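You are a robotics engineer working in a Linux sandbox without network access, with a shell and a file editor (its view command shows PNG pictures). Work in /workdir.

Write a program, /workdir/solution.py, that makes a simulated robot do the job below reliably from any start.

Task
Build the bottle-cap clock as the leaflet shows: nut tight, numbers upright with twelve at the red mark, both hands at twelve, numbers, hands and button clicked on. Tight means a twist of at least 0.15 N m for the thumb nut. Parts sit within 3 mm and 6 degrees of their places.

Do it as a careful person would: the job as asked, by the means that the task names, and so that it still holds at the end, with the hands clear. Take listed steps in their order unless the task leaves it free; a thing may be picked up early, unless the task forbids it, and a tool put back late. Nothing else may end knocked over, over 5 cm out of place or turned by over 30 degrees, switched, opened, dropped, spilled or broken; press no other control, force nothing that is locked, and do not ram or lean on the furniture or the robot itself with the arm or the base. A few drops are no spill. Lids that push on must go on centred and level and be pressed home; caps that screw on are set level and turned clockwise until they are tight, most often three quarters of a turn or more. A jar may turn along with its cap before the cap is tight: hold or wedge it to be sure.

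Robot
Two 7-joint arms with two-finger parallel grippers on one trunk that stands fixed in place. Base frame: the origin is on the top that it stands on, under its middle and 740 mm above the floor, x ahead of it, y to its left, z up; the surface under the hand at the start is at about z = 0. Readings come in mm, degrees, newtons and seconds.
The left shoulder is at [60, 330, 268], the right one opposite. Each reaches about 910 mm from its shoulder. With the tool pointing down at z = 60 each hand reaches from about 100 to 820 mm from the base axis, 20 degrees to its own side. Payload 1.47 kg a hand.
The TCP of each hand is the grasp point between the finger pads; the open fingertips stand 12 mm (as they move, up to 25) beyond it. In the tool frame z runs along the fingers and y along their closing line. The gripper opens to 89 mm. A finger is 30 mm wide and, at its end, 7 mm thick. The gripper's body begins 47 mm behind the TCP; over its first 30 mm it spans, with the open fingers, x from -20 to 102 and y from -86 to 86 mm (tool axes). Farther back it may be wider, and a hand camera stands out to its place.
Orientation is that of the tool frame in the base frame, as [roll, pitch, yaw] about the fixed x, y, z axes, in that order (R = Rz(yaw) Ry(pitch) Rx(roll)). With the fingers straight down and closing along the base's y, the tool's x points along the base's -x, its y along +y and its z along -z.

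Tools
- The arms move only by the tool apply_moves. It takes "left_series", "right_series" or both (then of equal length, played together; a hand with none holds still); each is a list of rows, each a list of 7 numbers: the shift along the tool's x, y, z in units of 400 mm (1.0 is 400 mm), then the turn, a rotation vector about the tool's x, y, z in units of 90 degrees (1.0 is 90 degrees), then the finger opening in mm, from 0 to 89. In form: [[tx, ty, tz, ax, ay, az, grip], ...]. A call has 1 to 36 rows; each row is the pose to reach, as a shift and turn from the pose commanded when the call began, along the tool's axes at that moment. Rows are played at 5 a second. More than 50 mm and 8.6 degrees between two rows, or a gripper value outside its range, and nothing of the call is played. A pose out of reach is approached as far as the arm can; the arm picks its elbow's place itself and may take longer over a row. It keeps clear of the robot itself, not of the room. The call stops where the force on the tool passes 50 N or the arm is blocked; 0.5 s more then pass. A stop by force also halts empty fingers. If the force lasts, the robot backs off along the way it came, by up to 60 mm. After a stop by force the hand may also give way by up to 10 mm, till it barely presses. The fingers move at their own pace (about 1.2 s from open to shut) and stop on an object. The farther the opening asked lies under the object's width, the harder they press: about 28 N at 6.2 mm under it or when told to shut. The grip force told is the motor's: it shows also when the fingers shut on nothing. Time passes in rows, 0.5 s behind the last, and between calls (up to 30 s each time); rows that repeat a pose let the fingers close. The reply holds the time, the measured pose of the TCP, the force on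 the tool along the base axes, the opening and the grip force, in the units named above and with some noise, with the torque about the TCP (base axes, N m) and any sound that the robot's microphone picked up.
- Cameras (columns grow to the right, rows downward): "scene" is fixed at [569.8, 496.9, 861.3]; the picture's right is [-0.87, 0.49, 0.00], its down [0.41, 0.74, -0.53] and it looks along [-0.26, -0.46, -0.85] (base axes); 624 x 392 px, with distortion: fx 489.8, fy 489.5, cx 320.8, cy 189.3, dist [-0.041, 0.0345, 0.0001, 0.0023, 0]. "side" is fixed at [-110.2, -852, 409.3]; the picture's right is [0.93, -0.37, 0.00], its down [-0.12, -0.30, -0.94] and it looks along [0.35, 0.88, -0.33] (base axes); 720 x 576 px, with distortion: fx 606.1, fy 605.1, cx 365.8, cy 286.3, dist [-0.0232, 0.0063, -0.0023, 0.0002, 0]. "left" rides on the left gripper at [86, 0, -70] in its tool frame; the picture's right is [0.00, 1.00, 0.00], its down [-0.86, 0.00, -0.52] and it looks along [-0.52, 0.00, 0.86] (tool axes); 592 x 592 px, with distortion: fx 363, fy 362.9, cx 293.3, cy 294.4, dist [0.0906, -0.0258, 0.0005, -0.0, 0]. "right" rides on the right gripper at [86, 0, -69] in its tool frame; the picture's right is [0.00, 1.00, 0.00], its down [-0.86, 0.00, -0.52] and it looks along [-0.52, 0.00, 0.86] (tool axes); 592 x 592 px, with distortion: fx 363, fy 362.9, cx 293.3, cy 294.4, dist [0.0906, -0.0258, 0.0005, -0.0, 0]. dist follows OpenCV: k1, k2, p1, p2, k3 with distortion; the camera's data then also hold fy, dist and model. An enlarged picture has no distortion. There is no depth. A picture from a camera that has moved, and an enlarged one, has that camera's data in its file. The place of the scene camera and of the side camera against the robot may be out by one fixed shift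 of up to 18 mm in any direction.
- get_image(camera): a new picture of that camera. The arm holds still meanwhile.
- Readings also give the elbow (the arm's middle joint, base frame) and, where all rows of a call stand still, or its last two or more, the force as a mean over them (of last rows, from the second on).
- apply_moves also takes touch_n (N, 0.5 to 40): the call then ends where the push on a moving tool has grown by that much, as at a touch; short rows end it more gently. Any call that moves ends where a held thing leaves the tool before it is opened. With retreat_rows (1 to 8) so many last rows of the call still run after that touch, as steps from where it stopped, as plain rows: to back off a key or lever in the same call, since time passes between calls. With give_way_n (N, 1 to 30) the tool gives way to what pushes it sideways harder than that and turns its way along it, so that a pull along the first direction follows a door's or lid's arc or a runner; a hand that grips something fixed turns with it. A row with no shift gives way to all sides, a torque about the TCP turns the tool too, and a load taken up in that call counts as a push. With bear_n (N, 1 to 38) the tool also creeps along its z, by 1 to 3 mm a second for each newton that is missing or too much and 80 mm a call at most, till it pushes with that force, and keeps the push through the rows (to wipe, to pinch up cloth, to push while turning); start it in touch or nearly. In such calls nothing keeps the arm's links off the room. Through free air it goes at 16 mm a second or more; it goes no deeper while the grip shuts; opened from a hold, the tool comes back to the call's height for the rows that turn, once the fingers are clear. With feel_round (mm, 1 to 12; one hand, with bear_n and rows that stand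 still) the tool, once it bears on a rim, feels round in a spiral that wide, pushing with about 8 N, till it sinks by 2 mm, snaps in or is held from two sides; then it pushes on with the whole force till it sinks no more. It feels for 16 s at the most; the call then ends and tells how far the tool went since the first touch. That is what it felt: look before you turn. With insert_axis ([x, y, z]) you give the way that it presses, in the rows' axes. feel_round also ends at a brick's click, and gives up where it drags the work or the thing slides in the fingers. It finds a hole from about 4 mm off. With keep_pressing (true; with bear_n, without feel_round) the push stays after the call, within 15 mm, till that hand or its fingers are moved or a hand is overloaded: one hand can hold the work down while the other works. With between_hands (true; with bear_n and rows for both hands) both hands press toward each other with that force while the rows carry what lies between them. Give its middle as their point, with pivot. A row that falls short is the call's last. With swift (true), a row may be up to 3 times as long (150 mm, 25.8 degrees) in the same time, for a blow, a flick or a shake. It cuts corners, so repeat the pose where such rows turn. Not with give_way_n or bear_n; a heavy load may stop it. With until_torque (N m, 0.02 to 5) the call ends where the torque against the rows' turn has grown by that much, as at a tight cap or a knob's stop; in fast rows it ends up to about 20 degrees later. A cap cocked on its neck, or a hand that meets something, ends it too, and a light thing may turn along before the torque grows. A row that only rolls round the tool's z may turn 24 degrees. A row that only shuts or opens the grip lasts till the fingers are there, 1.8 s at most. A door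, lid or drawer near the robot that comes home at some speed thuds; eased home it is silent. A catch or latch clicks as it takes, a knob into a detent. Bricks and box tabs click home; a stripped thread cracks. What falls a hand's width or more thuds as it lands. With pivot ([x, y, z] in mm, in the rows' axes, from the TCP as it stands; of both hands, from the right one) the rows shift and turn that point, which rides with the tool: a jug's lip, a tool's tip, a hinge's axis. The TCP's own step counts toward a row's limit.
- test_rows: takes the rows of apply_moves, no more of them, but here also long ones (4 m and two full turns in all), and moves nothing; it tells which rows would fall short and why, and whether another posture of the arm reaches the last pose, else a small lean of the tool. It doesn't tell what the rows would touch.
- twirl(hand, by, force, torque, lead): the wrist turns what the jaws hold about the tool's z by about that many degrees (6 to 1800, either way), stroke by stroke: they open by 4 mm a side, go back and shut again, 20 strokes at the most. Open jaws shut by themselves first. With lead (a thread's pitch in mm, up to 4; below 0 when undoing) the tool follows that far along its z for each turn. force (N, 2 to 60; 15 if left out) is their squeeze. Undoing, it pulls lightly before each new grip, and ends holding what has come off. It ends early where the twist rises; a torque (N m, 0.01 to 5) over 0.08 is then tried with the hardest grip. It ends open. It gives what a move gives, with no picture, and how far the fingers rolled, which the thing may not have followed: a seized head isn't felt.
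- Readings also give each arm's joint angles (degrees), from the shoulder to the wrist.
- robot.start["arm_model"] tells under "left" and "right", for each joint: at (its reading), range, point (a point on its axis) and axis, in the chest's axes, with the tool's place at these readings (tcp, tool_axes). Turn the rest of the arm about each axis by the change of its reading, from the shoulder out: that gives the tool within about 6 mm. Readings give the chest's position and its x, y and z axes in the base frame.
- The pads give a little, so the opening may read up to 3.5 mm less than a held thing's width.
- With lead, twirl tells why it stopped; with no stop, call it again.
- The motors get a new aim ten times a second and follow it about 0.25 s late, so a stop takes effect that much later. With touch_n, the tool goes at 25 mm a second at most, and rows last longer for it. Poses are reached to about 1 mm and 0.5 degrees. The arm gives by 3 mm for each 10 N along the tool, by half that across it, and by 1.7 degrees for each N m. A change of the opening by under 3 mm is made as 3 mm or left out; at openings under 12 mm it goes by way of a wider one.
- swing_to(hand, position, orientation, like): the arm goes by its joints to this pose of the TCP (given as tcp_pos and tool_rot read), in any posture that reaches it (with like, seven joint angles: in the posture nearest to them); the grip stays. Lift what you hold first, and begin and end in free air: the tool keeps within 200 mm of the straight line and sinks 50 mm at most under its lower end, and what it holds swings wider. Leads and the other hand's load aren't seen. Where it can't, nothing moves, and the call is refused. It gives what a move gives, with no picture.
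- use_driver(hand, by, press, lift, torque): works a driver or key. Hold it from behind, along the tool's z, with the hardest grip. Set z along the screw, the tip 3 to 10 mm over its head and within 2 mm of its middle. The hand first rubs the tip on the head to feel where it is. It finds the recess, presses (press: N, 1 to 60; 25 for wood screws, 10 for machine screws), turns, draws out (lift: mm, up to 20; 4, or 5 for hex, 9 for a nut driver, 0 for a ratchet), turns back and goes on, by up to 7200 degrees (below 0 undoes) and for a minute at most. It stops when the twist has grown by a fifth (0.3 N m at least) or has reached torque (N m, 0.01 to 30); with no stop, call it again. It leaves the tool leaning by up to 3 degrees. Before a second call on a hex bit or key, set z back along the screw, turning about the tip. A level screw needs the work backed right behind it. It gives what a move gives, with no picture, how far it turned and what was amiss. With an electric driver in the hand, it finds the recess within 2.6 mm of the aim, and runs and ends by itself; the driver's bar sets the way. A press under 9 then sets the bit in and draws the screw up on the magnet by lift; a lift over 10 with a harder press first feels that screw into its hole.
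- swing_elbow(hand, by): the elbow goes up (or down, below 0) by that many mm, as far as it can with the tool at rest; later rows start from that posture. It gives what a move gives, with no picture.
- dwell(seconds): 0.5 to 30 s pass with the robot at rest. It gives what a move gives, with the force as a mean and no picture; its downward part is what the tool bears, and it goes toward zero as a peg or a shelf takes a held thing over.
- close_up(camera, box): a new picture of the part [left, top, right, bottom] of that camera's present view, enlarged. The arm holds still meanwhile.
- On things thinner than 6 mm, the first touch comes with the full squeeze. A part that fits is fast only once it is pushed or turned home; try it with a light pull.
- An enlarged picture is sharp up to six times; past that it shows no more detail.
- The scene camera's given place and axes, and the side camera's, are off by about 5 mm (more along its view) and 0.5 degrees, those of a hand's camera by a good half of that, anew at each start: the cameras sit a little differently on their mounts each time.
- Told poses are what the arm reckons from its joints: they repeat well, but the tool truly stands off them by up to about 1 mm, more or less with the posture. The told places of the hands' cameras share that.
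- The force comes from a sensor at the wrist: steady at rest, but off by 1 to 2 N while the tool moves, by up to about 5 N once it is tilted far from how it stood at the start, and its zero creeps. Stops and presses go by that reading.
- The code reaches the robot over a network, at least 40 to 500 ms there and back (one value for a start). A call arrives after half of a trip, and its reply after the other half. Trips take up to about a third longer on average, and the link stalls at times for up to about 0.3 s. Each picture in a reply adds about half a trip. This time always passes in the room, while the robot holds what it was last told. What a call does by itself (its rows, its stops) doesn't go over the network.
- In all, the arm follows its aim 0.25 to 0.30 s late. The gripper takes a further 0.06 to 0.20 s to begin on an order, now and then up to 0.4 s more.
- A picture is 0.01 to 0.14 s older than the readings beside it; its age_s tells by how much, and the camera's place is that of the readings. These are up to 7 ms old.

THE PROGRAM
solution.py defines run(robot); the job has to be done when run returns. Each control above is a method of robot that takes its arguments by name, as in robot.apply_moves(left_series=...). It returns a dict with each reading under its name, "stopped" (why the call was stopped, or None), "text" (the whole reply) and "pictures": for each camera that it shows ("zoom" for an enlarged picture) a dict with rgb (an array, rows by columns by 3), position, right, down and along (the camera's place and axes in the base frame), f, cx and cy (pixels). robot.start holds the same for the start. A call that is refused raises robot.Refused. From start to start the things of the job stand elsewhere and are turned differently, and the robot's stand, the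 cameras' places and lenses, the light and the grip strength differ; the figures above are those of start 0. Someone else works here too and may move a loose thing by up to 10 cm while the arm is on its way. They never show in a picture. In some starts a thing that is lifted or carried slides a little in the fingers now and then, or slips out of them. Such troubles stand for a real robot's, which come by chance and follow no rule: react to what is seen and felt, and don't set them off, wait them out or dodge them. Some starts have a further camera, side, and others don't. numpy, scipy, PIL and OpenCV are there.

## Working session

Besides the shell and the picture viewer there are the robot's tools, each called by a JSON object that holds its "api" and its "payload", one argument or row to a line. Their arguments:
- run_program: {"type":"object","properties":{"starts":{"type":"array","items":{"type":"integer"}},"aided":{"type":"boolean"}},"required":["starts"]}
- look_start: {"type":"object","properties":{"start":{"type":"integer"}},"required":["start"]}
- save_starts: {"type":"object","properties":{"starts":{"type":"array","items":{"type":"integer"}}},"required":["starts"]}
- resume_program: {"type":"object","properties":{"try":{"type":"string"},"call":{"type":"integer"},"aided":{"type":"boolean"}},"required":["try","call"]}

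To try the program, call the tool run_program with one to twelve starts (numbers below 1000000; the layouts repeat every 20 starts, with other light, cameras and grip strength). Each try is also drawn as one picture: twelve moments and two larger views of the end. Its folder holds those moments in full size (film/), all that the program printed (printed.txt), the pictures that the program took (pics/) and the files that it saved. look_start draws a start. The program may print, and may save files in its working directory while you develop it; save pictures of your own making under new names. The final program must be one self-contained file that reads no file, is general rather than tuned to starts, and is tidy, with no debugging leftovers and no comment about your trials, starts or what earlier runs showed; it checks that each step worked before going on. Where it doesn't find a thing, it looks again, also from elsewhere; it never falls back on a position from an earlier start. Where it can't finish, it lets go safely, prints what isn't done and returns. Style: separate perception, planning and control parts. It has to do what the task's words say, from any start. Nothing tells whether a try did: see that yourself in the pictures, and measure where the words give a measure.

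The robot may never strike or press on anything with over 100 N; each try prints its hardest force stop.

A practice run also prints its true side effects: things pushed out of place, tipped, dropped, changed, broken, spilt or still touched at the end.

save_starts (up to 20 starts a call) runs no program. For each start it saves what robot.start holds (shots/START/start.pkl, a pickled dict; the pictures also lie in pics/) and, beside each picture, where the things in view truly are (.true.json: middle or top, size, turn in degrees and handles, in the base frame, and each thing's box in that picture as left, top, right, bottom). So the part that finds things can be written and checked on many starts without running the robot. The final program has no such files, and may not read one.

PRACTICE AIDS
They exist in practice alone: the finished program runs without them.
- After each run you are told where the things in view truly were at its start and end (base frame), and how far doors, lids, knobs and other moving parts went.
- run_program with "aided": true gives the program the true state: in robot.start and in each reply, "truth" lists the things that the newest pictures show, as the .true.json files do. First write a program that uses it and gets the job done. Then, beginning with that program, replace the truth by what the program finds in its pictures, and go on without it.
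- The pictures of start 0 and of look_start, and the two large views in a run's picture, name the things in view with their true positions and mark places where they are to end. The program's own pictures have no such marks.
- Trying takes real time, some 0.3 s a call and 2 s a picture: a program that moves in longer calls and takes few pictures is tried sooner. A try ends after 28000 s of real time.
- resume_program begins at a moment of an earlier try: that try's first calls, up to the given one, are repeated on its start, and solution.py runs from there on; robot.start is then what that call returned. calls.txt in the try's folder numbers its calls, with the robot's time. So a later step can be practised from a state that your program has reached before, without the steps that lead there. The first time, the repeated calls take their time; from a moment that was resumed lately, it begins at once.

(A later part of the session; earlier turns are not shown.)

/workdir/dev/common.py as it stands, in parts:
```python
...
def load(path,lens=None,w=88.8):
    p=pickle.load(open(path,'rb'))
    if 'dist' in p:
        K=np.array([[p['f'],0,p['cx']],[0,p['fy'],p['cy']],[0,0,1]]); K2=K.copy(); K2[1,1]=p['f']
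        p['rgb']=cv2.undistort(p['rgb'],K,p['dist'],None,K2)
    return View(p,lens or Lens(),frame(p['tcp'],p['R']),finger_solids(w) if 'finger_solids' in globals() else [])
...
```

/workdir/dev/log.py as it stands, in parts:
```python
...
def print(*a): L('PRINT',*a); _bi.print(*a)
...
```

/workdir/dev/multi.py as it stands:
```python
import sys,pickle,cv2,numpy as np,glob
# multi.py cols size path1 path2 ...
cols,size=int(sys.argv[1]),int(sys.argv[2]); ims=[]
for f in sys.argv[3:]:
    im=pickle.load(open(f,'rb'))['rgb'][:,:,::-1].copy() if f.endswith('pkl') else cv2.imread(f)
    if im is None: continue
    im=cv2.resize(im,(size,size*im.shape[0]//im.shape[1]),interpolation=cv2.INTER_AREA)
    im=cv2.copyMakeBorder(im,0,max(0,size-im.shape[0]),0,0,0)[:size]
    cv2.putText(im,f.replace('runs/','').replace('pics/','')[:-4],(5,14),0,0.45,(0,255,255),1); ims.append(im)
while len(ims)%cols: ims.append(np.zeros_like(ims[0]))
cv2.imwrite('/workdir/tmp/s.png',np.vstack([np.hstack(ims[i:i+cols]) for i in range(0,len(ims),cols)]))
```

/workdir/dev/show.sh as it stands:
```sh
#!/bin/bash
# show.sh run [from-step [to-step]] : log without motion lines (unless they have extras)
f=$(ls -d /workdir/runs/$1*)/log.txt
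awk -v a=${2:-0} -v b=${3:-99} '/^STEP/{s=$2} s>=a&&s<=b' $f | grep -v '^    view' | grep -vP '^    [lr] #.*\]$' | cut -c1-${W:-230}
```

```bash
cd /workdir; ls runs/025_start43 | grep -v '^[ov][0-9]' ; W=250 dev/show.sh 025_start43 4 4; W=250 dev/show.sh 025_start47 5 5; grep -n twirl runs/025_start43/calls.txt | head -3
```

```text
calls.txt
film
film.png
log.txt
pics
printed.txt
solution.py
state00.pkl
state01.pkl
state02.pkl
state03.pkl
state04.pkl
state05.pkl
STEP 4 washer after call 186 real 239
  plan washer R grasp [386.1, -19.8, 43.8, 49.5, 0.0] to [344.6, 148.9, 60.0, 60.3, 0.1] part [344.57, 148.88, 37.0, 0.3, 0.1] room 8.0 hold [-0.0, -0.0, 22.97] cpu 0.38
 > measure_shaft
  agree dial [58] [345.06, 148.36, 28.31, 0.28, 0.04] 0.9
  agree shaft [56, 57] [346.04, 149.43, 11.6, 0.23, 1.23] 0.58
 > take washer
  refine washer v [59] [386.7, -19.97, 20.71, -10.62, 0.0] d [0.64, -0.05, -0.1, 0.0, 0.0, -0.15] shown 0.94
 > insert washer
 > check_load
  held washer v 60 [346.35, 148.35, 76.96, 1.0, 0.33] tool d [-0.06, 1.06, 0.35, -0.18, 0.32, -0.52] shown 0.9
  agree dial [61] [345.46, 148.48, 28.13, 0.28, 0.03] 0.92
 > confirm washer
  agree dial [62] [345.07, 148.63, 28.3, 0.3, 0.02] 0.9
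  offset washer [0.75, 3.66, 0.33, 0.2]
  refine washer v [63] [345.1, 148.94, 33.73, 0.16, 0.21] d [-0.53, 0.14, 0.43, -0.06, -0.22, -0.34] shown 0.92
  offset washer [0.55, 0.43, 0.23, -0.14]
STEP 5 nut after call 212 real 247
  plan nut R grasp [466.4, -539.0, 37.6, -26.6, 0.0] to [344.7, -299.4, 61.9, 14.9, 0.1] part [344.79, -299.39, 34.68, 149.89, 0.1] room 8.0 hold [-0.0, -0.0, 27.21] cpu 0.36
 > take nut
  refine nut v [64] [466.43, -539.08, 10.58, 109.16, 0.0] d [-0.09, -0.01, 0.17, 0.0, 0.0, 0.76] shown 0.99
 > insert nut
 > check_load
  held nut v 65 [344.68, -300.26, 76.24, 149.84, 0.23] tool d [0.19, 0.51, 0.24, 0.05, -0.13, 0.02] shown 0.99
  agree dial [66] [344.76, -299.74, 27.96, -0.13, 0.12] 0.86
    r #227 373.5 [344.6, -299.4, 67.3, 14.8, 0.1] w 22.9 F [0.1, 0.6, 0.3] stopped in row 23 (right hand): TOUCH
 > tighten
  offset nut [0.42, 6.28, 0.18, -0.03]
  offset nut [0.42, 6.28, 0.18, -0.03]
    r #230 444.4 [345.7, -299.1, 62.9, 164.6, 0.5] w 34.8 F [0.0, 0.5, 0.0] fingers rolled: 1111.0 strokes: 7
  offset nut [0.42, 6.28, 0.18, -0.03]
  refine nut v [67] [344.91, -298.85, 37.21, 1.88, 0.13] d [0.02, 0.67, 0.66, -0.07, 0.22, 2.04] shown 0.99
  offset nut [0.68, 2.65, 0.24, 2.01]
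  offset nut [0.68, 2.65, 0.24, 2.01]
    r #233 512.4 [345.4, -299.9, 62.0, 167.0, 0.8] w 34.8 F [0.1, 0.6, 0.2] fingers rolled: 900.0 strokes: 6
  offset nut [0.68, 2.65, 0.24, 2.01]
  refine nut v [68] [344.27, -298.88, 34.59, 4.35, 0.3] d [-0.6, 0.66, -0.32, -0.1, -0.16, 2.46] shown 0.94
  offset nut [0.89, 0.03, 0.19, 4.47]
  offset nut [0.89, 0.03, 0.19, 4.47]
    r #236 546.9 [345.4, -299.8, 61.5, -32.6, 0.1] w 34.4 F [0.0, 0.6, -0.1] fingers rolled: 183.0 strokes: 4 stopped: the twist at the wrist rose to the torque asked for
  offset nut [0.89, 0.03, 0.19, 4.47]
 > confirm nut
  agree dial [69] [345.34, -299.6, 27.91, 0.16, 0.09] 0.87
  offset nut [0.6, 0.05, 0.02, 4.19]
  refine nut v [70] [344.87, -299.84, 35.06, 6.25, 0.17] d [-0.63, -0.42, 0.55, 0.17, 0.03, 1.9] shown 0.97
  offset nut [0.75, 0.55, 0.17, 6.09]
256:256 541.3 s twirl
259:259 613.7 s twirl
262:262 675.9 s twirl
```

```bash
cd /workdir; ls shots | head -30; python3 - <<'E'
import json,glob
for s in (0,3,17):
    f=glob.glob(f'shots/{s}/pics/*scene.true.json')[0]
    d=json.load(open(f))
    for t in (d if isinstance(d,list) else d.get('things',d)):
        if any(k in str(t.get('name')) for k in ('nut','washer','button','hand')): print(s,t)
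E
```

```text
0
1
10
11
12
13
14
15
16
17
18
19
2
3
4
5
6
7
8
9
0 {'name': 'steel washer', 'centre': [445.0, -140.0, 21.0], 'size': [24.0, 24.0, 2.0], 'yaw': -90.0, 'tilt': 0, 'foot_top_z': [20.0, 22.0], 'box': [217, 152, 229, 162]}
0 {'name': 'thumb nut', 'centre': [525.0, -51.0, 5.0], 'size': [23.0, 23.0, 9.0], 'yaw': -140.0, 'tilt': 0, 'foot_top_z': [0.0, 9.0], 'box': [199, 204, 212, 215]}
3 {'name': 'steel washer', 'centre': [386.0, -19.0, 21.0], 'size': [24.0, 24.0, 2.0], 'yaw': -90.0, 'tilt': 0, 'foot_top_z': [20.0, 22.0], 'box': [397, 139, 406, 147]}
3 {'name': 'thumb nut', 'centre': [467.0, -65.0, 11.0], 'size': [23.0, 23.0, 9.0], 'yaw': -84.0, 'tilt': 90, 'foot_top_z': [-4.0, 26.0], 'box': [414, 116, 422, 123]}
17 {'name': 'steel washer', 'centre': [429.0, -113.0, 21.0], 'size': [24.0, 24.0, 2.0], 'yaw': -96.0, 'tilt': 0, 'foot_top_z': [20.0, 22.0], 'box': [397, 237, 409, 248]}
17 {'name': 'thumb nut', 'centre': [495.0, -200.0, 11.0], 'size': [23.0, 23.0, 9.0], 'yaw': -115.0, 'tilt': 45, 'foot_top_z': [-3.0, 25.0], 'box': [424, 282, 436, 296]}
```

```bash
cd /workdir; cat dev/common.py; python3 - <<'E'
import pickle,cv2,numpy as np
ims=[]
for r,ns in (('025_start43',(53,54,55,64,65,66,67,68,69,70,72,73)),('025_start47',(64,65,67,70))):
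    for n in ns:
        try: d=pickle.load(open(f'runs/{r}/v{n:03d}.pkl','rb'))
        except: continue
        im=cv2.resize(d['rgb'][:,:,::-1],(400,400)); cv2.putText(im,f'{r[-2:]}:{n}',(5,20),0,0.7,(255,0,255),2); ims.append(im)
while len(ims)%4: ims.append(ims[0]*0)
cv2.imwrite('tmp/s.png',np.vstack([np.hstack(ims[i:i+4]) for i in range(0,len(ims),4)]))
E
```

```text
import sys,glob,pickle,copy,json,os
for _f in sorted(glob.glob('/workdir/src/p*.py')): exec(compile(open(_f).read(),_f,'exec'),globals())
np.set_printoptions(precision=2,suppress=True,linewidth=170)
def load(path,lens=None,w=88.8):
    p=pickle.load(open(path,'rb'))
    if 'dist' in p:
        K=np.array([[p['f'],0,p['cx']],[0,p['fy'],p['cy']],[0,0,1]]); K2=K.copy(); K2[1,1]=p['f']
        p['rgb']=cv2.undistort(p['rgb'],K,p['dist'],None,K2)
    return View(p,lens or Lens(),frame(p['tcp'],p['R']),finger_solids(w) if 'finger_solids' in globals() else [])
def overlay(view,items,crop=None,size=592,gain=1.2):
    im=np.clip(view.rgb[:,:,::-1]*gain,0,255).astype(np.uint8)
    x0,y0,s=0,0,592
    if crop is not None:
        c=view.project(crop[0]); s=int(crop[1]*view.scale(crop[0])); x0,y0=int(c[0]-s/2),int(c[1]-s/2)
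    k=size/s
    im=cv2.warpAffine(im,np.array([[k,0,-k*x0],[0,k,-k*y0]]),(size,size),flags=cv2.INTER_LINEAR)
    for shape,pose in items:
        idx,px,_=edges_in_sight(view,shape,pose,(),False)
        for q in (px-(x0,y0))*k: cv2.circle(im,(int(q[0]*16),int(q[1]*16)),12,(255,0,255),-1,cv2.LINE_AA,4)
    return im
def tile(ims,cols,out='/workdir/tmp/s.png'):
    ims=list(ims)
    while len(ims)%cols: ims.append(np.zeros_like(ims[0]))
    cv2.imwrite(out,np.vstack([np.hstack(ims[i:i+cols]) for i in range(0,len(ims),cols)]))
def label(im,t): cv2.putText(im,t,(4,14),0,0.45,(0,255,255),1); return im
from scipy.spatial import cKDTree
def dims_fit(build,dims,V,pose,spread,reaches=(2,1.5,1,0.7,0.5,0.4,0.3),lens=False,sig=1.0,name=''):
    keys=list(dims); dims=dict(dims); sp=np.r_[spread,[sig]*len(keys),np.array([4,4,4,.5,.5,.5])*lens]
    for r in reaches:
        S=build(**dims); G=[]
        for k in keys:
            S2=build(**{**dims,k:dims[k]+1e-3}); d,i=cKDTree(S2.points).query(S.points)
            G.append((S2.points[i]-S.points)/1e-3*(d<0.01)[:,None])
        G=np.array(G).reshape(len(keys),len(S.points),3); tree=cKDTree(S.points); M=[]
        for v in V:
            e=match_edges(v,S,pose,r); i=tree.query(e.points)[1]; P0=e.points.copy()
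            def misses(t,e=e,g=G[:,i],P0=P0):
                pts=P0+np.tensordot(t[6:-6],g,1)
                px=e.view.pixels_of(carry(inverse(e.view.pose@motion(t[-6:]))@pose@motion(t[:6]),pts))
                return np.sum((px-e.targets)*e.normals,1)/e.scale
            e.misses=misses; M.append(e)
        t=adjust(M,lambda t,v:t,np.zeros(len(sp)),sp,max(r/2,1/M[0].scale))
        pose=pose@motion(t[:6])
        for k,d in zip(keys,t[6:-6]): dims[k]+=d
        if lens: V[0].lens.offset=V[0].lens.offset@motion(t[-6:])
    S=build(**dims)
    print(name,six_of(pose),{k:round(float(v),2) for k,v in dims.items()},'agree',round(agreement(V,S,pose),2),six_of(V[0].lens.offset) if lens else '')
    return S,pose
def V(run,n,lens=None):
    path=glob.glob(f'/workdir/runs/{run}*')[0]+f'/v{n:03d}.pkl'; p=pickle.load(open(path,'rb'))
    v=load(path,lens or Lens(p['offset'],p['cast']),p['w']); v.n=n; return v
def P6(p): return None if p is None else np.r_[place_of(p),yaw_of(p),tilt_of(p)]
def state(run,i):
    import builtins; builtins.__KIT__=globals(); kit={t.name:t for t in (CRADLE,STRIP,TRAY,*LEAFLET)}
    class U(pickle.Unpickler):
        def persistent_load(s,k): return kit.get(k)
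    b=Builder.__new__(Builder); b.__dict__.update(U(open(glob.glob(f'/workdir/runs/{run}*')[0]+f'/state{i:02d}.pkl','rb')).load()['b']); return b
def misfit(view,shape,pose,others=(),size=592,gain=1.3):
    im=np.clip(255*(view.rgb[:,:,::-1]/255)**(1/gain),0,255).astype(np.uint8).copy()
    e=match_edges(view,shape,pose,0.6,None,others); ok=(np.abs(e.misses(inverse(view.pose)@pose))<max(0.3,1.5/e.scale))&(e.weights>0.1)
    for q,o,w in zip(view.project(carry(pose,e.points)),ok,e.weights): cv2.circle(im,(int(q[0]*16),int(q[1]*16)),18,(0,255,0) if o else (0,0,255) if w>0.1 else (255,0,0),-1,cv2.LINE_AA,4)
    return label(cv2.resize(im,(size,size),interpolation=cv2.INTER_AREA),'%.2f'%ok.mean())
```

View /workdir/tmp/s.png

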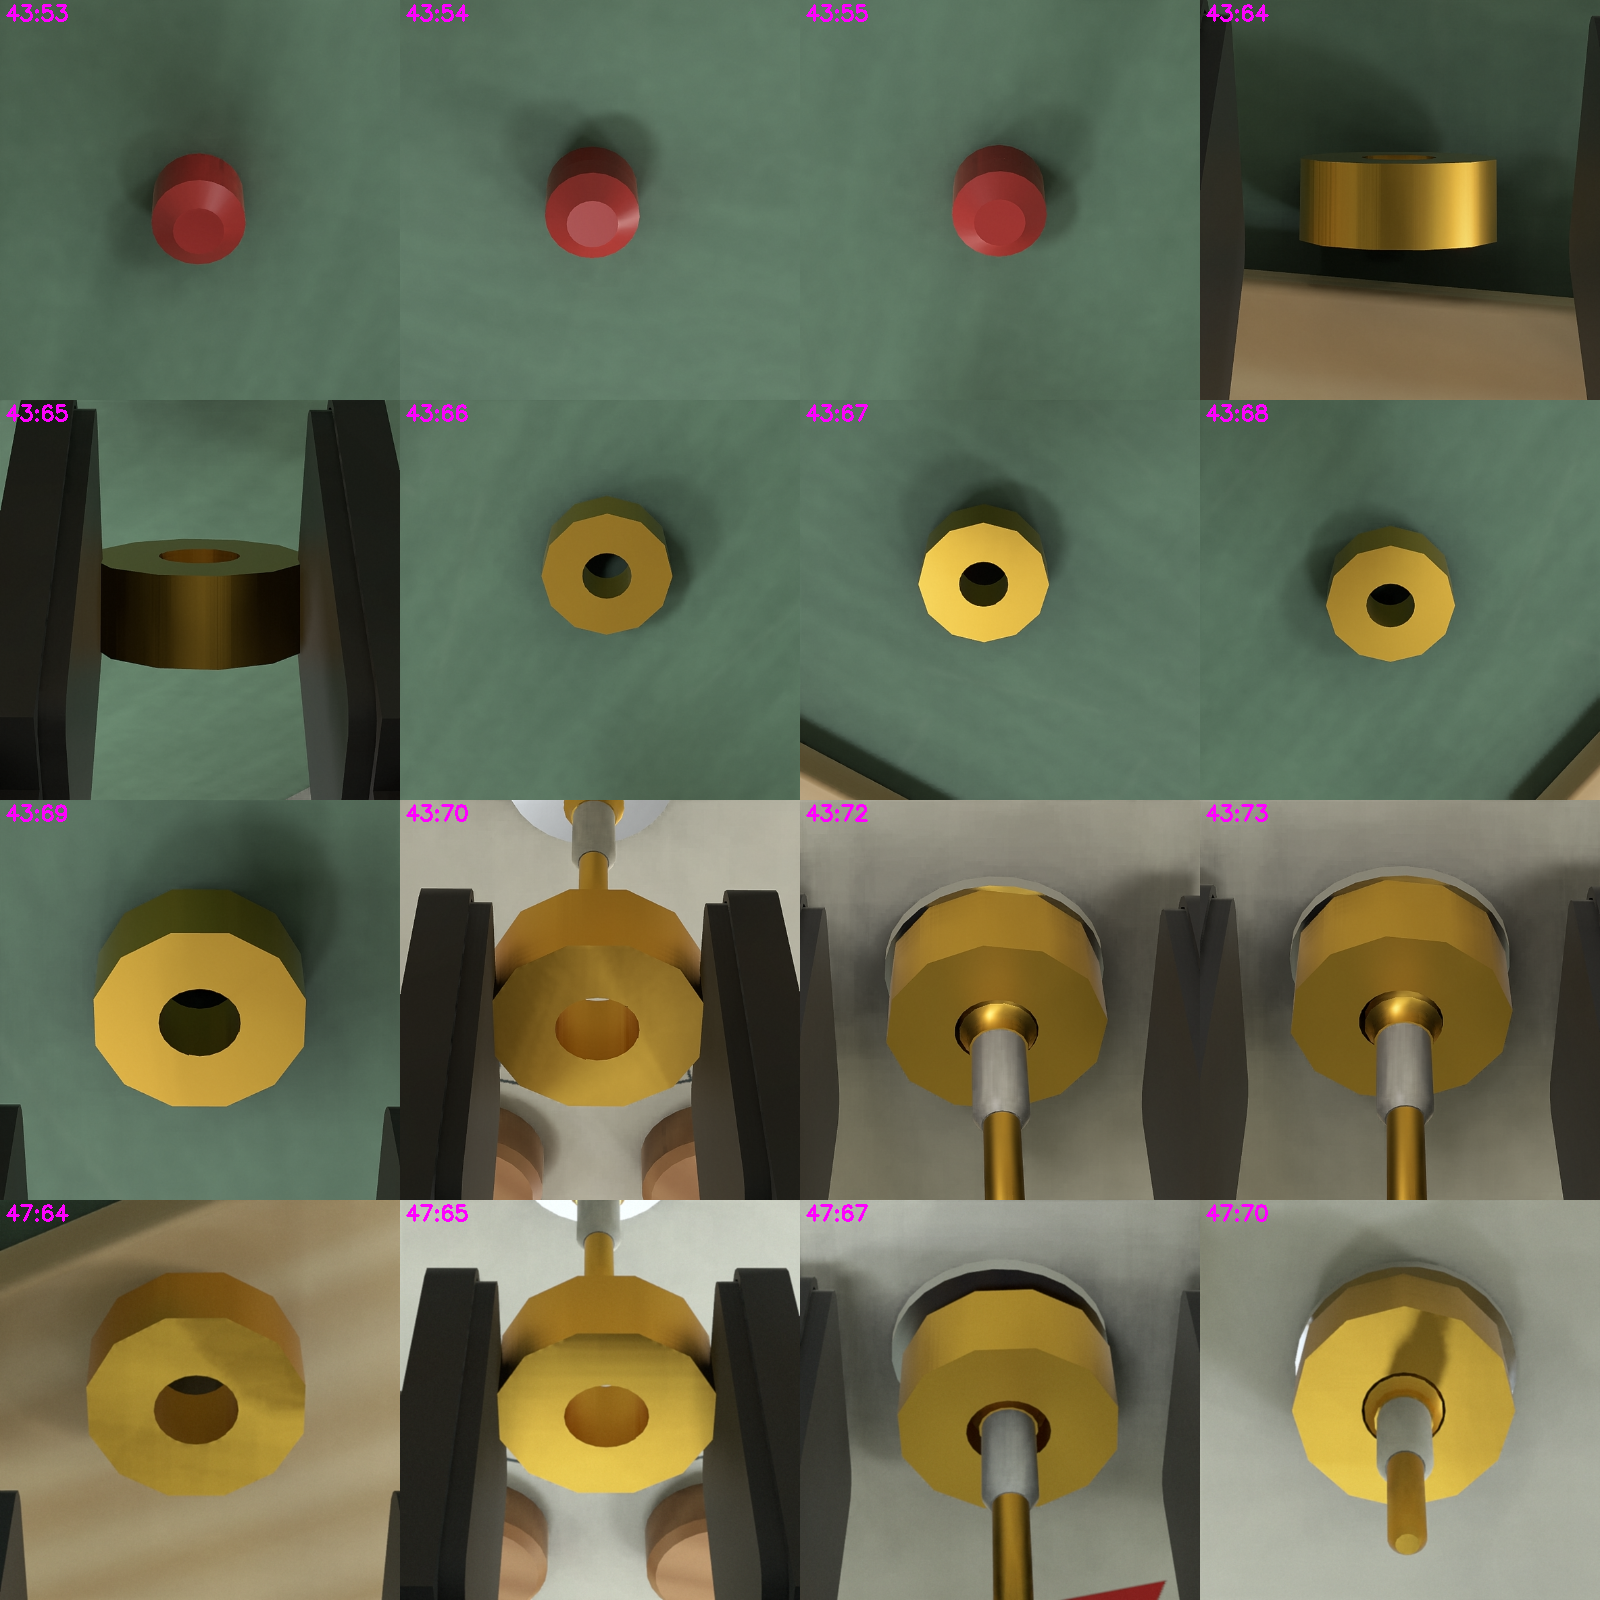

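```bash
cd /workdir; cat > solution.py <<'E'
def run(robot):
    r=robot.get_image(camera='right')
    for t in r['truth']:
        if 'nut' in t['name'] or 'washer' in t['name']: print(t)
E
for d in runs/02[3-5]*; do echo $d; awk '/^STEP/{if(s!=""&&n>0)printf "%s:%d%s ",s,n,c; s=$2;n=0;c=""} /> press_home/{n++} /heard: snap|heard: click/{c="c"} END{print ""}' $d/log.txt; done
```

```text
runs/023_start20

runs/023_start23

runs/023_start24
6:1c 8:1c 10:1c 14:1c 18:1c 19:1c 
runs/023_start26

runs/023_start27

runs/023_start37

runs/024_start24

runs/025_start40
6:1c 7:1c 8:1c 9:1c 10:1c 11:1c 12:1c 13:1c 14:1c 15:1c 16:1c 17:1c 18:2c 
runs/025_start43

runs/025_start46

runs/025_start47
6:1c 7:1c 8:1c 9:1c 10:1c 11:1c 12:1c 13:1c 14:1c 15:1c 16:1c 17:1c 18:1c 19:1c 
runs/025_start48
6:1c 7:1c 8:1c 9:1c 10:1c 11:1c 12:1c 13:1c 14:1c 15:1c 16:1c 17:1c 18:1c 19:2c 
runs/025_start49
6:1c 7:1c 8:1c 9:1c 10:1c 11:1c 12:1c 13:1c 14:1c 15:1c 16:1c 17:1c 18:1c 19:2c 
runs/025_start52
6:1c 7:1c 8:1c 9:1c 10:1c 11:1c 12:1c 13:1c 14:1c 15:1c 16:1c 17:1c 18:1c 19:1c 
runs/025_start57
6:1c 
```

{"api": "resume_program", "payload": {
  "try": "025_start43",
  "call": 255,
  "aided": true
}}

```text
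start 43: the program ran to its end; ended at 479 s after 1 calls; force stops 0; side effects: none; picture: runs/026_start43/film.png
truly, at the start (base frame, mm): clock movement middle [117.0, 162.0, 29.0], turned 140.0 degrees; clock face board middle [390.0, 461.0, 42.0], turned -58.0 degrees; steel washer middle [386.0, -19.0, 21.0], turned -90.0 degrees; number cap middle [108.0, -52.0, 26.0], turned -51.0 degrees; number cap middle [131.0, -98.0, 26.0], turned -88.0 degrees; number cap middle [155.0, -144.0, 26.0], turned -58.0 degrees; number cap middle [179.0, -190.0, 26.0], turned -33.0 degrees; number cap middle [154.0, -28.0, 26.0], turned -73.0 degrees; number cap middle [178.0, -74.0, 26.0], turned -45.0 degrees; number cap middle [201.0, -120.0, 26.0], turned -95.0 degrees; number cap middle [225.0, -167.0, 26.0], turned -55.0 degrees; number cap middle [200.0, -4.0, 26.0], turned -78.0 degrees; number cap middle [224.0, -50.0, 26.0], turned -39.0 degrees; number cap middle [248.0, -97.0, 26.0], turned -69.0 degrees; number cap middle [271.0, -143.0, 26.0], turned -28.0 degrees; thumb nut middle [467.0, -65.0, 11.0], turned -84.0 degrees
truly, at the end (base frame, mm): clock movement middle [357.0, 150.0, 41.0], turned -90.0 degrees; clock face board middle [345.0, 150.0, 35.0], turned -90.0 degrees; steel washer middle [345.0, 150.0, 34.0], turned -100.0 degrees; number cap middle [108.0, -52.0, 26.0], turned -51.0 degrees; number cap middle [131.0, -98.0, 26.0], turned -88.0 degrees; number cap middle [155.0, -144.0, 26.0], turned -58.0 degrees; number cap middle [179.0, -190.0, 26.0], turned -33.0 degrees; number cap middle [154.0, -28.0, 26.0], turned -73.0 degrees; number cap middle [178.0, -74.0, 26.0], turned -45.0 degrees; number cap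 middle [201.0, -120.0, 26.0], turned -95.0 degrees; number cap middle [225.0, -167.0, 26.0], turned -55.0 degrees; number cap middle [200.0, -4.0, 26.0], turned -78.0 degrees; number cap middle [224.0, -50.0, 26.0], turned -39.0 degrees; number cap middle [248.0, -97.0, 26.0], turned -69.0 degrees; number cap middle [271.0, -143.0, 26.0], turned -28.0 degrees; thumb nut middle [346.0, 150.0, 39.0], turned 30.0 degrees
{'name': 'steel washer', 'centre': [345.0, 150.0, 34.0], 'size': [24.0, 24.0, 2.0], 'yaw': -100.0, 'tilt': 0, 'foot_top_z': [33.0, 35.0]}
{'name': 'thumb nut', 'centre': [346.0, 150.0, 39.0], 'size': [23.0, 23.0, 9.0], 'yaw': 30.0, 'tilt': 180, 'foot_top_z': [35.0, 44.0]}
```

```bash
cd /workdir; W=250 dev/show.sh 025_start57 7 7 | head -50; W=250 dev/show.sh 025_start57 5 5 | head -20; grep -c . runs/025_start57/log.txt; grep -H 'left the tool\|SLID' runs/0[12]*/log.txt | cut -c1-210
```

```text
STEP 7 cap 3 after call 301 real 428
  plan cap 3 R grasp [257.1, -61.4, 45.6, 37.3, 0.0] to [343.1, 18.8, 59.6, 59.9, 0.1] part [343.11, 18.81, 37.01, -0.14, 0.05] room 8.0 hold [0.0, -0.0, 22.59] cpu 0.18
 > take cap 3
  refine cap 3 v [82] [256.97, -59.67, 22.96, -22.69, 0.0] d [-0.76, 1.56, -0.04, 0.0, 0.0, -0.01] shown 1.0
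 > insert cap 3
 > check_load
  held cap 3 v 83 [342.7, 19.07, 50.08, 0.04, 0.52] tool d [-0.16, -0.29, -0.22, -0.35, -0.39, 0.07] shown 0.0
PRINT Setback: the cap 3 does not sit in the fingers as it was taken.
 > let_go
 > set_down
 > search cap 3 [256.97, -59.67, 26.31]
 > locate cap 3 [264.63, -47.78, 30.0]
  blobs cap 3 [85, 86, 87] [256.47, -59.04, 23.47, 7.38, 178.15] cpu 1.14
  plan cap 3 R grasp [245.7, -63.2, 43.5, 23.3, 48.4] to [342.6, -136.2, 30.8, -52.2, 30.0] part [332.02, -122.61, 15.46, -109.22, 100.0] room 8.0 hold [-7.28, -0.0, 21.89] cpu 4.92
 > take cap 3
  refine cap 3 v [88] [255.58, -59.31, 19.58, 7.86, 177.6] d [-0.82, 0.07, 3.91, -0.2, -0.53, -0.49] shown 0.64
 > check_load
  SLID cap 3 v 89 [329.78, -119.27, 35.01, -117.98, 96.29] tool d [-3.5, -0.48, 3.76, 1.0, -3.87, -0.75] shown 0.76
 > set_down
 > locate cap 3 [330.0, -120.0, 14.88]
  blobs cap 3 [90, 91, 92] [349.11, -150.19, 5.69, 124.72, 177.43] cpu 1.1
  plan cap 3 NONE cpu 5.55
PRINT Setback: no grasp of the cap 3 is clear.
 > let_go
  plan cap 3 NONE cpu 5.37
PRINT Setback: no grasp of the cap 3 is clear.
 > let_go
  plan cap 3 NONE cpu 5.62
PRINT Setback: no grasp of the cap 3 is clear.
 > let_go
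  plan cap 3 NONE cpu 5.61
PRINT Setback: no grasp of the cap 3 is clear.
 > let_go
  plan cap 3 NONE cpu 5.71
PRINT Setback: no grasp of the cap 3 is clear.
 > let_go
  plan cap 3 NONE cpu 5.91
PRINT Setback: no grasp of the cap 3 is clear.
 > let_go
  plan cap 3 NONE cpu 6.08
PRINT Setback: no grasp of the cap 3 is clear.
PRINT Giving up: a step failed 8 times.
 > let_go
PRINT Not fitted: cap 3, cap 6, cap 9, cap 1, cap 4, cap 7, cap 10, cap 2, cap 5, cap 8, cap 11, hour hand, minute hand, button.
real 548.2 calls 387 views 92
STEP 5 nut after call 217 real 252
  plan nut R grasp [512.6, -199.6, 32.3, -15.8, 16.0] to [331.4, -162.2, 32.1, 122.2, 30.0] part [330.0, -160.0, 0.0, 137.15, 0.0] room 8.0 hold [-13.75, -0.0, 29.11] cpu 1.99
 > take nut
  refine nut v [65] [492.26, -198.01, 8.06, 0.05, 44.99] d [0.1, -0.41, 0.53, 0.04, 0.09, -0.11] shown 1.0
 > check_load
  SLID nut v 66 [329.61, -159.94, 20.43, 128.27, 1.95] tool d [-0.01, 1.4, -0.58, -3.7, 1.83, 8.06] shown 0.94
 > set_down
    r #230 368.8 [331.0, -162.0, 32.1, 131.3, 28.3] w 21.1 F [-0.8, 0.0, 0.1] stopped in row 7 (right hand): TOUCH
 > locate nut [330.0, -160.0, 4.5]
  blobs nut [67, 68, 69] [330.54, -160.85, 8.13, -13.04, 179.78] cpu 1.67
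  refine nut v [67, 68, 69] [330.54, -160.85, -0.88, -13.02, 0.0] d [0.0, 0.04, -0.01, 0.0, 0.0, 0.02] shown 0.98
  plan nut R grasp [330.5, -160.8, 26.8, 32.0, 0.0] to [343.3, 101.6, 62.4, 45.3, 0.0] part [343.32, 101.64, 34.67, 0.31, 0.05] room 8.0 hold [-0.0, -0.0, 27.71] cpu 0.14
 > take nut
  refine nut v [70] [330.75, -160.71, -0.08, -12.83, 0.0] d [0.18, 0.18, 0.8, 0.0, 0.0, 0.19] shown 0.99
 > insert nut
 > check_load
  held nut v 71 [343.31, 101.08, 76.26, -0.99, 0.78] tool d [-0.32, 0.34, 0.86, -0.33, -0.55, 1.15] shown 0.93
  agree dial [72] [343.39, 101.75, 27.99, 0.31, 0.07] 0.9
    r #256 404.8 [343.0, 101.6, 67.8, 46.0, 0.8] w 21.6 F [0.0, 0.4, -0.3] stopped in row 25 (right hand): TOUCH
 > tighten
489
runs/021_start5/log.txt:    r #560 1165.5 [392.2, -139.5, 106.6, -30.3, 0.3] w 7.1 F [0.2, 0.1, 0.4] stopped in row 10 (right hand): the held thing left the tool; the commanded pose is now the measured one
runs/021_start5/log.txt:PRINT Setback: the right arm did not get to its goal: stopped in row 10 (right hand): the held thing left the tool; the commanded pose is now the measured one.
runs/023_start24/log.txt:    r #468 962.8 [262.7, 99.3, 100.6, 59.9, 0.1] w 22.8 F [-0.5, 0.2, 0.3] stopped in row 3 (right hand): the held thing left the tool; the commanded pose is now the measured one
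runs/023_start24/log.txt:PRINT Setback: the right arm did not get to its goal: stopped in row 3 (right hand): the held thing left the tool; the commanded pose is now the measured one.
runs/023_start24/log.txt:    r #504 1015.3 [262.6, 100.0, 99.8, 74.8, 0.3] w 24.0 F [-0.6, 0.2, 0.1] stopped in row 3 (right hand): the held thing left the tool; the commanded pose is now the measured one
runs/023_start24/log.txt:PRINT Setback: the right arm did not get to its goal: stopped in row 3 (right hand): the held thing left the tool; the commanded pose is now the measured one.
runs/025_start43/log.txt:  SLID nut v 65 [508.81, -18.26, 28.81, -95.97, 40.69] tool d [-0.3, 2.49, -0.01, 14.61, 5.52, 10.59] shown 0.96
runs/025_start48/log.txt:  SLID cap 10 v 110 [384.34, 172.1, 51.63, -3.41, 8.41] tool d [-1.56, 0.62, -1.49, -8.52, -1.05, 3.66] shown 1.0
runs/025_start52/log.txt:  SLID nut v 58 [345.72, 1.63, 76.33, 65.59, 0.62] tool d [1.6, -0.75, 0.17, -0.09, -0.3, -6.26] shown 0.87
runs/025_start57/log.txt:  SLID nut v 66 [329.61, -159.94, 20.43, 128.27, 1.95] tool d [-0.01, 1.4, -0.58, -3.7, 1.83, 8.06] shown 0.94
runs/025_start57/log.txt:  SLID cap 3 v 89 [329.78, -119.27, 35.01, -117.98, 96.29] tool d [-3.5, -0.48, 3.76, 1.0, -3.87, -0.75] shown 0.76
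```

```bash
cd /workdir; cat src/p3_finding.py
```

```text
# ---------------------------------------------------------------------------
# Perception: finding the things of the kit and reading the caps
# ---------------------------------------------------------------------------

TABLE_X, TABLE_Y = (-40.0, 740.0), (-880.0, 760.0)
MAP_STEP, LABEL_STEP = 4.0, 0.3
WELL_SEEN, PLAINLY_SEEN = 0.55, 0.9  # shares of a part's edges


def map_grid(x_range=TABLE_X, y_range=TABLE_Y, step=MAP_STEP):
    """Points on the plane z = 0, as an array of x by y by 3."""
    x, y = np.meshgrid(np.arange(*x_range, step), np.arange(*y_range, step), indexing="ij")
    return np.dstack([x, y, np.zeros_like(x)])


def paint_map(views, paint, grid):
    """For each point of the grid: 1 where the views show the paint, -1 where not, 0 where they show nothing."""
    total = seen = 0
    for view in views:
        pixels = view.project(grid)
        clear = sample(view.clear.astype(np.float32), pixels)
        total, seen = total + clear * (2 * sample(view.paint(paint), pixels) - 1), seen + clear
    return total / np.maximum(seen, 1)


def match_pattern(views, thing, grid, yaws, allowed=True):
    """How well at best the thing's pattern shows on the grid, from -1 to 1, and at which level pose."""
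    maps = [paint_map(views, patch.paint, grid + patch.z * UP) for patch in thing.pattern]
    half = math.ceil((0.71 * thing.size + 20) / MAP_STEP)
    best = -1.0, None
    for yaw in yaws:
        score = 0
        for patch, image in zip(thing.pattern, maps):
            kernel = np.zeros((2 * half + 1, 2 * half + 1), np.float32)
            cells = np.round(patch.points @ turn(z=yaw)[:2, :2].T / MAP_STEP).astype(int) + half
            np.add.at(kernel, tuple(cells.T), patch.weight / len(cells))
            score = score + cv2.filter2D(image, -1, kernel, borderType=cv2.BORDER_CONSTANT)
        score = np.where(allowed, score, -9) / sum(abs(patch.weight) for patch in thing.pattern)
        cell = np.unravel_index(score.argmax(), score.shape)
        if score[cell] > best[0]:
            best = float(score[cell]), frame(grid[cell]) @ turn(z=yaw)
    return best


def find_large(views, thing, height=0.0, taken=()):
    """The level pose of a large thing anywhere on the table, but not on the taken solids; or None."""
    grid = map_grid()
    allowed = np.ones(grid.shape[:2], bool)
    for solid in taken:
        allowed &= solid.distance(grid + solid.corners[:, 2].mean() * UP) > 30
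    period = 90 if thing in (CRADLE, DIAL) else 180
    score, pose = match_pattern(views, thing, grid + height * UP, np.arange(-period / 2, period / 2, 5), allowed)
    if score < 0.4:
        return None
    return fit(views, thing.shape, pose, (6, 6, 0, 0, 0, 3), (8, 5, 3, 2))


def find_near(view, thing, guess, held=False):
    """The pose of a large thing within a few cm and degrees of the guess, as one view has it; held keeps it level."""
    (x, y, z), span = place_of(guess), 0.71 * thing.size + 50
    grid = map_grid((x - span, x + span), (y - span, y + span)) + z * UP
    near = np.linalg.norm(grid - (x, y, z), axis=2) < 35
    pose = match_pattern([view], thing, grid, yaw_of(guess) + np.arange(-6, 7, 3), near)[1]
    spread = (6, 6, 0, 0, 0, 3) if held else (6, 6, 8, 1, 1, 3)
    return fit([view], thing.shape, pose, spread, (7, 5, 3.5, 2.5, 1.5, 1, 0.6))


def facing_right_way(views, thing, pose):
    """Of the four quarter turns of a square thing, the one at which the views show its front."""
    def likeness(turned):
        return sum(patch.weight * paint_map(views, patch.paint, carry(turned, [
            np.c_[patch.points, np.full(len(patch.points), patch.z)]])).mean() for patch in thing.front)

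    return max((pose @ spin for spin in turns(90)), key=likeness)


def find_papers(views, taken):
    """Wedges, side by side, that hold the leaflet and the card, which lean back behind the work."""
    grid = map_grid((470, TABLE_X[1]))
    pale = paint_map(views, "pale", grid) > 0.3
    for view in views:
        pale &= sample(view.cover(taken, grow=12).astype(np.float32), view.project(grid)) == 0
    pale = ndimage.binary_opening(ndimage.binary_closing(pale, iterations=3), np.ones((8, 8)))
    wedges = []
    for first in range(0, grid.shape[1], 10):
        points = grid[:, first:first + 10][pale[:, first:first + 10]]
        if len(points):
            foot = points[:, 0].min() - MAP_STEP
            wedges.append(Solid([(foot + x, y, z) for x, z in ((0, 0), (200, 0), (160, 300))
                                 for y in (points[:, 1].min() - MAP_STEP, points[:, 1].max() + MAP_STEP)]))
    return wedges


@dataclass
class Blob:
    """A patch of a part's paint in one view, and how much it looks like the part."""
    view: View
    outline: np.ndarray
    middle: np.ndarray
    merit: float


def blobs_of(view, part, known, height):
    """Patches of about the part's paint and size that none of the known solids accounts for."""
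    open_view = view.clear & ~view.cover(known, grow=3)
    gap = max(1, round(0.5 * view.scale(view.at_height(view.size / 2, height))))
    mask = cv2.morphologyEx(((view.paint(part.paint) > 0.5) & open_view).astype(np.uint8), cv2.MORPH_CLOSE,
                            np.ones((2 * gap + 1, 2 * gap + 1)))
    slopes = np.gradient(np.log(view.smooth + 20), axis=(0, 1))
    sharp = ndimage.maximum_filter(np.sqrt(np.square(slopes).sum(axis=(0, 3))), 3) / 0.1
    sharp = np.minimum(sharp, 1) * ndimage.minimum_filter(open_view, 5, mode="constant")
    whole = sum(solid.hull.area for solid in part.shape.solids[:part.painted]) / 4
    blobs = []
    for outline in cv2.findContours(mask, cv2.RETR_EXTERNAL, cv2.CHAIN_APPROX_NONE)[0]:
        moments, outline = cv2.moments(outline), outline[:, 0]
        if moments["m00"] > 4:
            middle = np.array([moments["m10"], moments["m01"]]) / moments["m00"]
            point = view.at_height(middle, height)
            share = (moments["m00"] + len(outline) / 2) / view.scale(point) ** 2 / whole
            if 0.25 < share < 2.6 and TABLE_X[0] < point[0] < TABLE_X[1] and view.rays(middle)[2] < -0.4:
                solidity = moments["m00"] / cv2.contourArea(cv2.convexHull(outline))
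                merit = sharp[outline[:, 1], outline[:, 0]].mean() ** 2 * min(solidity / 0.7, 1)
                blobs.append(Blob(view, outline, middle, merit * math.exp(-math.log(share / 1.2) ** 2 / 2)))
    return blobs


def triangulate(views, pixels):
    """The point nearest to the rays through one pixel of each view."""
    across = [np.eye(3) - np.outer(ray, ray) for ray in map(View.rays, views, pixels)]
    return np.linalg.lstsq(sum(across), sum(a @ place_of(view.pose) for a, view in zip(across, views)), rcond=None)[0]


@functools.lru_cache(maxsize=None)
def orientations(spin_step):
    """Rotations about 15 degrees apart in the direction of z, and spin_step apart about it."""
    leans = [turn(z=azimuth) @ turn(y=tilt) for tilt in range(0, 181, 15)
             for azimuth in np.linspace(0, 360, max(1, round(24 * math.sin(math.radians(tilt)))), endpoint=False)]
    return np.array([lean @ spin for lean in leans for spin in turns(spin_step)])


def silhouette_overlaps(blob, part, poses):
    """How well the part's silhouette at each pose covers the blob once their middles meet, and the shifts for that."""
    side = 64
    zoom = side / (1.7 * part.size * blob.view.scale(poses[0][:3, 3]))

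    def drawn(outlines, middle):
        image = np.zeros((side, side), np.uint8)
        for outline in outlines:
            cv2.fillPoly(image, [np.round(((outline - middle) * zoom + side / 2) * 16).astype(np.int32)], 1, shift=4)
        return image

    seen = drawn([blob.outline], blob.middle)
    corners = [blob.view.project(solid.corners @ poses[:, :3, :3].transpose(0, 2, 1) + poses[:, None, :3, 3])
               for solid in part.shape.solids[:part.painted]]
    overlaps, shifts = [], []
    for pixels in zip(*corners):
        hulls = [cv2.convexHull(points.astype(np.float32))[:, 0] for points in pixels]
        moments = np.sum([[cv2.moments(hull)[key] for key in ("m10", "m01", "m00")] for hull in hulls], axis=0)
        middle = moments[:2] / moments[2]
        model = drawn(hulls, middle)
        overlaps.append(cv2.countNonZero(model & seen) / cv2.countNonZero(model | seen))
        shifts.append(blob.middle - middle)
    return np.array(overlaps), np.array(shifts)


def pose_from_blobs(blobs, part, others):
    """The part's pose, however it lies, from its blobs in two or more views; None if they don't show it."""
    views = [blob.view for blob in blobs]
    centre = triangulate(views, [blob.middle for blob in blobs])
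    core = np.mean([solid.corners.mean(axis=0) for solid in part.shape.solids[:part.painted]], axis=0)
    round_part = part.period < 360 or part.number
    poses = frame(centre) @ orientations(360 if round_part else 15) @ frame(-core)
    overlaps, shifts = zip(*(silhouette_overlaps(blob, part, poses) for blob in blobs))
    ranking = np.argsort(-np.mean(overlaps, axis=0))
    chosen = [next(index for index in ranking if tilt_of(poses[index]) < 1)]
    for index in ranking[:60]:
        if len(chosen) < 4 and all(gap_between(poses[index], poses[other])[1] > 25 for other in chosen[1:]):
            chosen.append(index)
    flip = frame(part.shape.solids[0].corners.mean(axis=0))
    spins = turns(90) if part is MOVEMENT else [np.eye(4), turn(z=15)] if part is NUT else [np.eye(4)]
    body = Shape(part.shape.solids[:part.painted])
    best = 1.2, None
    for (index, tipping), side in itertools.product(zip(chosen, (0, 12, 12, 12)),
                                                    (np.eye(4), flip @ turn(x=180) @ inverse(flip))):
        moved = triangulate(views, [view.project(centre) + shifted[index] for view, shifted in zip(views, shifts)])
        guess = frame(moved - centre) @ poses[index] @ side
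        rough = fit(views, body, guess, (3, 3, 3, tipping, tipping, 12), (4, 3, 2, 1.5, 1), part.paint, others)
        for spin in spins:
            pose, shown = refine(views, part, rough @ spin, (2, 2, 2, 4, 4, 6), 2 if part is MOVEMENT else 1, others)
            sunk = max(0, -2 - carry(pose, part.corners)[:, 2].min())
            merit = shown + np.mean([silhouette_overlaps(blob, part, pose[None])[0] for blob in blobs]) - sunk / 10
            if merit > best[0]:
                best = merit, pose
    return best[1]


def pose_in_fingers(view, part, guess, middle):
    """The pose of a held part, which may have slid about the middle of the grip, and the share of it that shows."""
    def refined(start):
        return refine([view], part, start, (1.5, 1.5, 0.5, 3, 3, 4), 2)

    pivot = frame(middle, view.tool[:3, :3])
    slides = [pivot @ motion(sign * step) @ inverse(pivot)
              for step in np.diag((4, 0, 3, 9, 9, 9)) if step.any() for sign in (1, -1)]
    pose, shown = refined(guess)
    for _ in range(4):
        if shown > PLAINLY_SEEN:
            break
        best = max((refined(slide @ pose) for slide in slides), key=lambda found: found[1])
        if best[1] < shown + 0.04:
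            break
        pose, shown = best
    return refined(pose) if gap_between(guess, pose)[1] > 3 else (pose, shown)


def refine(views, part, guess, spread, reach, others=()):
    """The part's pose within reach of the guess, and the share of its edges that show there."""
    reaches = [step for step in (3, 2, 1.4, 1, 0.7, 0.5, 0.4) if step <= reach]
    facing = [view for view in views if unit(place_of(view.pose) - place_of(guess)) @ guess[:3, 2] > 0.4]
    if part.label and facing:
        score, start = match_label(facing[0], part, guess, reach + 3)
        guess = frame(place_of(guess), start[:3, :3])
        pose = fit(facing, part.label, guess, spread, (0.7, 0.5, 0.4, 0.3), None, others, start)
        return pose, agreement(facing, part.label, pose, None, others) if score > 0.65 else 0.0
    if part.label:
        pose = fit(views, part.shape, guess, spread, [*reaches[:-2], 1], part.paint, others)
        return pose, 0.5 + 0.3 * agreement(views, part.shape, pose, part.paint, others)
    pose = fit(views, part.shape, guess, spread, reaches, None, others)
    return pose, agreement(views, part.shape, pose, None, others)


@functools.lru_cache(maxsize=None)
def label_kernels(number):
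    """The disc of a label, and for each 5 degrees of turn its print with mean 0 and length 1."""
    half = round(10.2 / LABEL_STEP)
    disc = (np.hypot(*np.mgrid[-half:half + 1, -half:half + 1]) <= half).astype(np.float32)
    kernels = []
    for spin in turns(5):
        ink = np.zeros(disc.shape, np.uint8)
        outlines = [np.round((carry(spin, outline)[:, 1::-1] / LABEL_STEP + half) * 16).astype(np.int32)
                    for outline in number_outlines(number)]
        ink = cv2.GaussianBlur(cv2.fillPoly(ink, outlines, 255, shift=4).astype(np.float32), (0, 0), 0.8)
        kernel = (ink[disc > 0].mean() - ink) * disc
        kernels.append((spin, kernel / length(kernel)))
    return disc, kernels


def match_label(view, cap, guess, reach):
    """How well at best the cap's number shows within reach of the guess, from 0 to 1, and at which pose."""
    disc, kernels = label_kernels(cap.number)
    span = (len(disc) // 2 + round(reach / LABEL_STEP)) * LABEL_STEP
    grid = map_grid(*[(-span, span + LABEL_STEP / 2)] * 2, LABEL_STEP)
    image = sample(view.smooth.max(axis=2), view.project(carry(guess, grid + CAP_TOP * UP))) - 128
    sums, squares = (cv2.matchTemplate(values, disc, cv2.TM_CCORR) for values in (image, image * image))
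    contrast = np.sqrt(np.maximum(squares - sums ** 2 / disc.sum(), 25 * disc.sum()))
    best = 0.0, guess
    for spin, kernel in kernels:
        score = cv2.matchTemplate(image, kernel, cv2.TM_CCORR) / contrast
        row, column = np.unravel_index(score.argmax(), score.shape)
        if score[row, column] > best[0]:
            best = float(score[row, column]), guess @ frame(grid[row + len(disc) // 2, column + len(disc) // 2]) @ spin
    return best


def read_tray(view, tray, caps):
    """The poses of those of the caps that the view shows on the tray's posts."""
    matches = [[match_label(view, cap, tray @ frame(place), 5) for place in TRAY_PLACES] for cap in caps]
    pairs = zip(*linear_sum_assignment([[score for score, _ in row] for row in matches], maximize=True))
    return {caps[row]: matches[row][column][1] for row, column in pairs if matches[row][column][0] > 0.75}


def bare_table(views, grid):
    """For each point of the grid, how far the nearest spot is that the views don't show as bare table."""
    bare = ndimage.binary_closing(paint_map(views, "table", grid) > 0)
    return ndimage.distance_transform_edt(bare) * MAP_STEP
```

```bash
cd /workdir; cd runs/025_start57; python3 ../../dev/multi.py 4 400 o082.jpg o083.jpg o085.jpg o086.jpg o087.jpg o088.jpg o089.jpg o090.jpg; cd ../..; ls tmp/s.png
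```

```text
tmp/s.png
```

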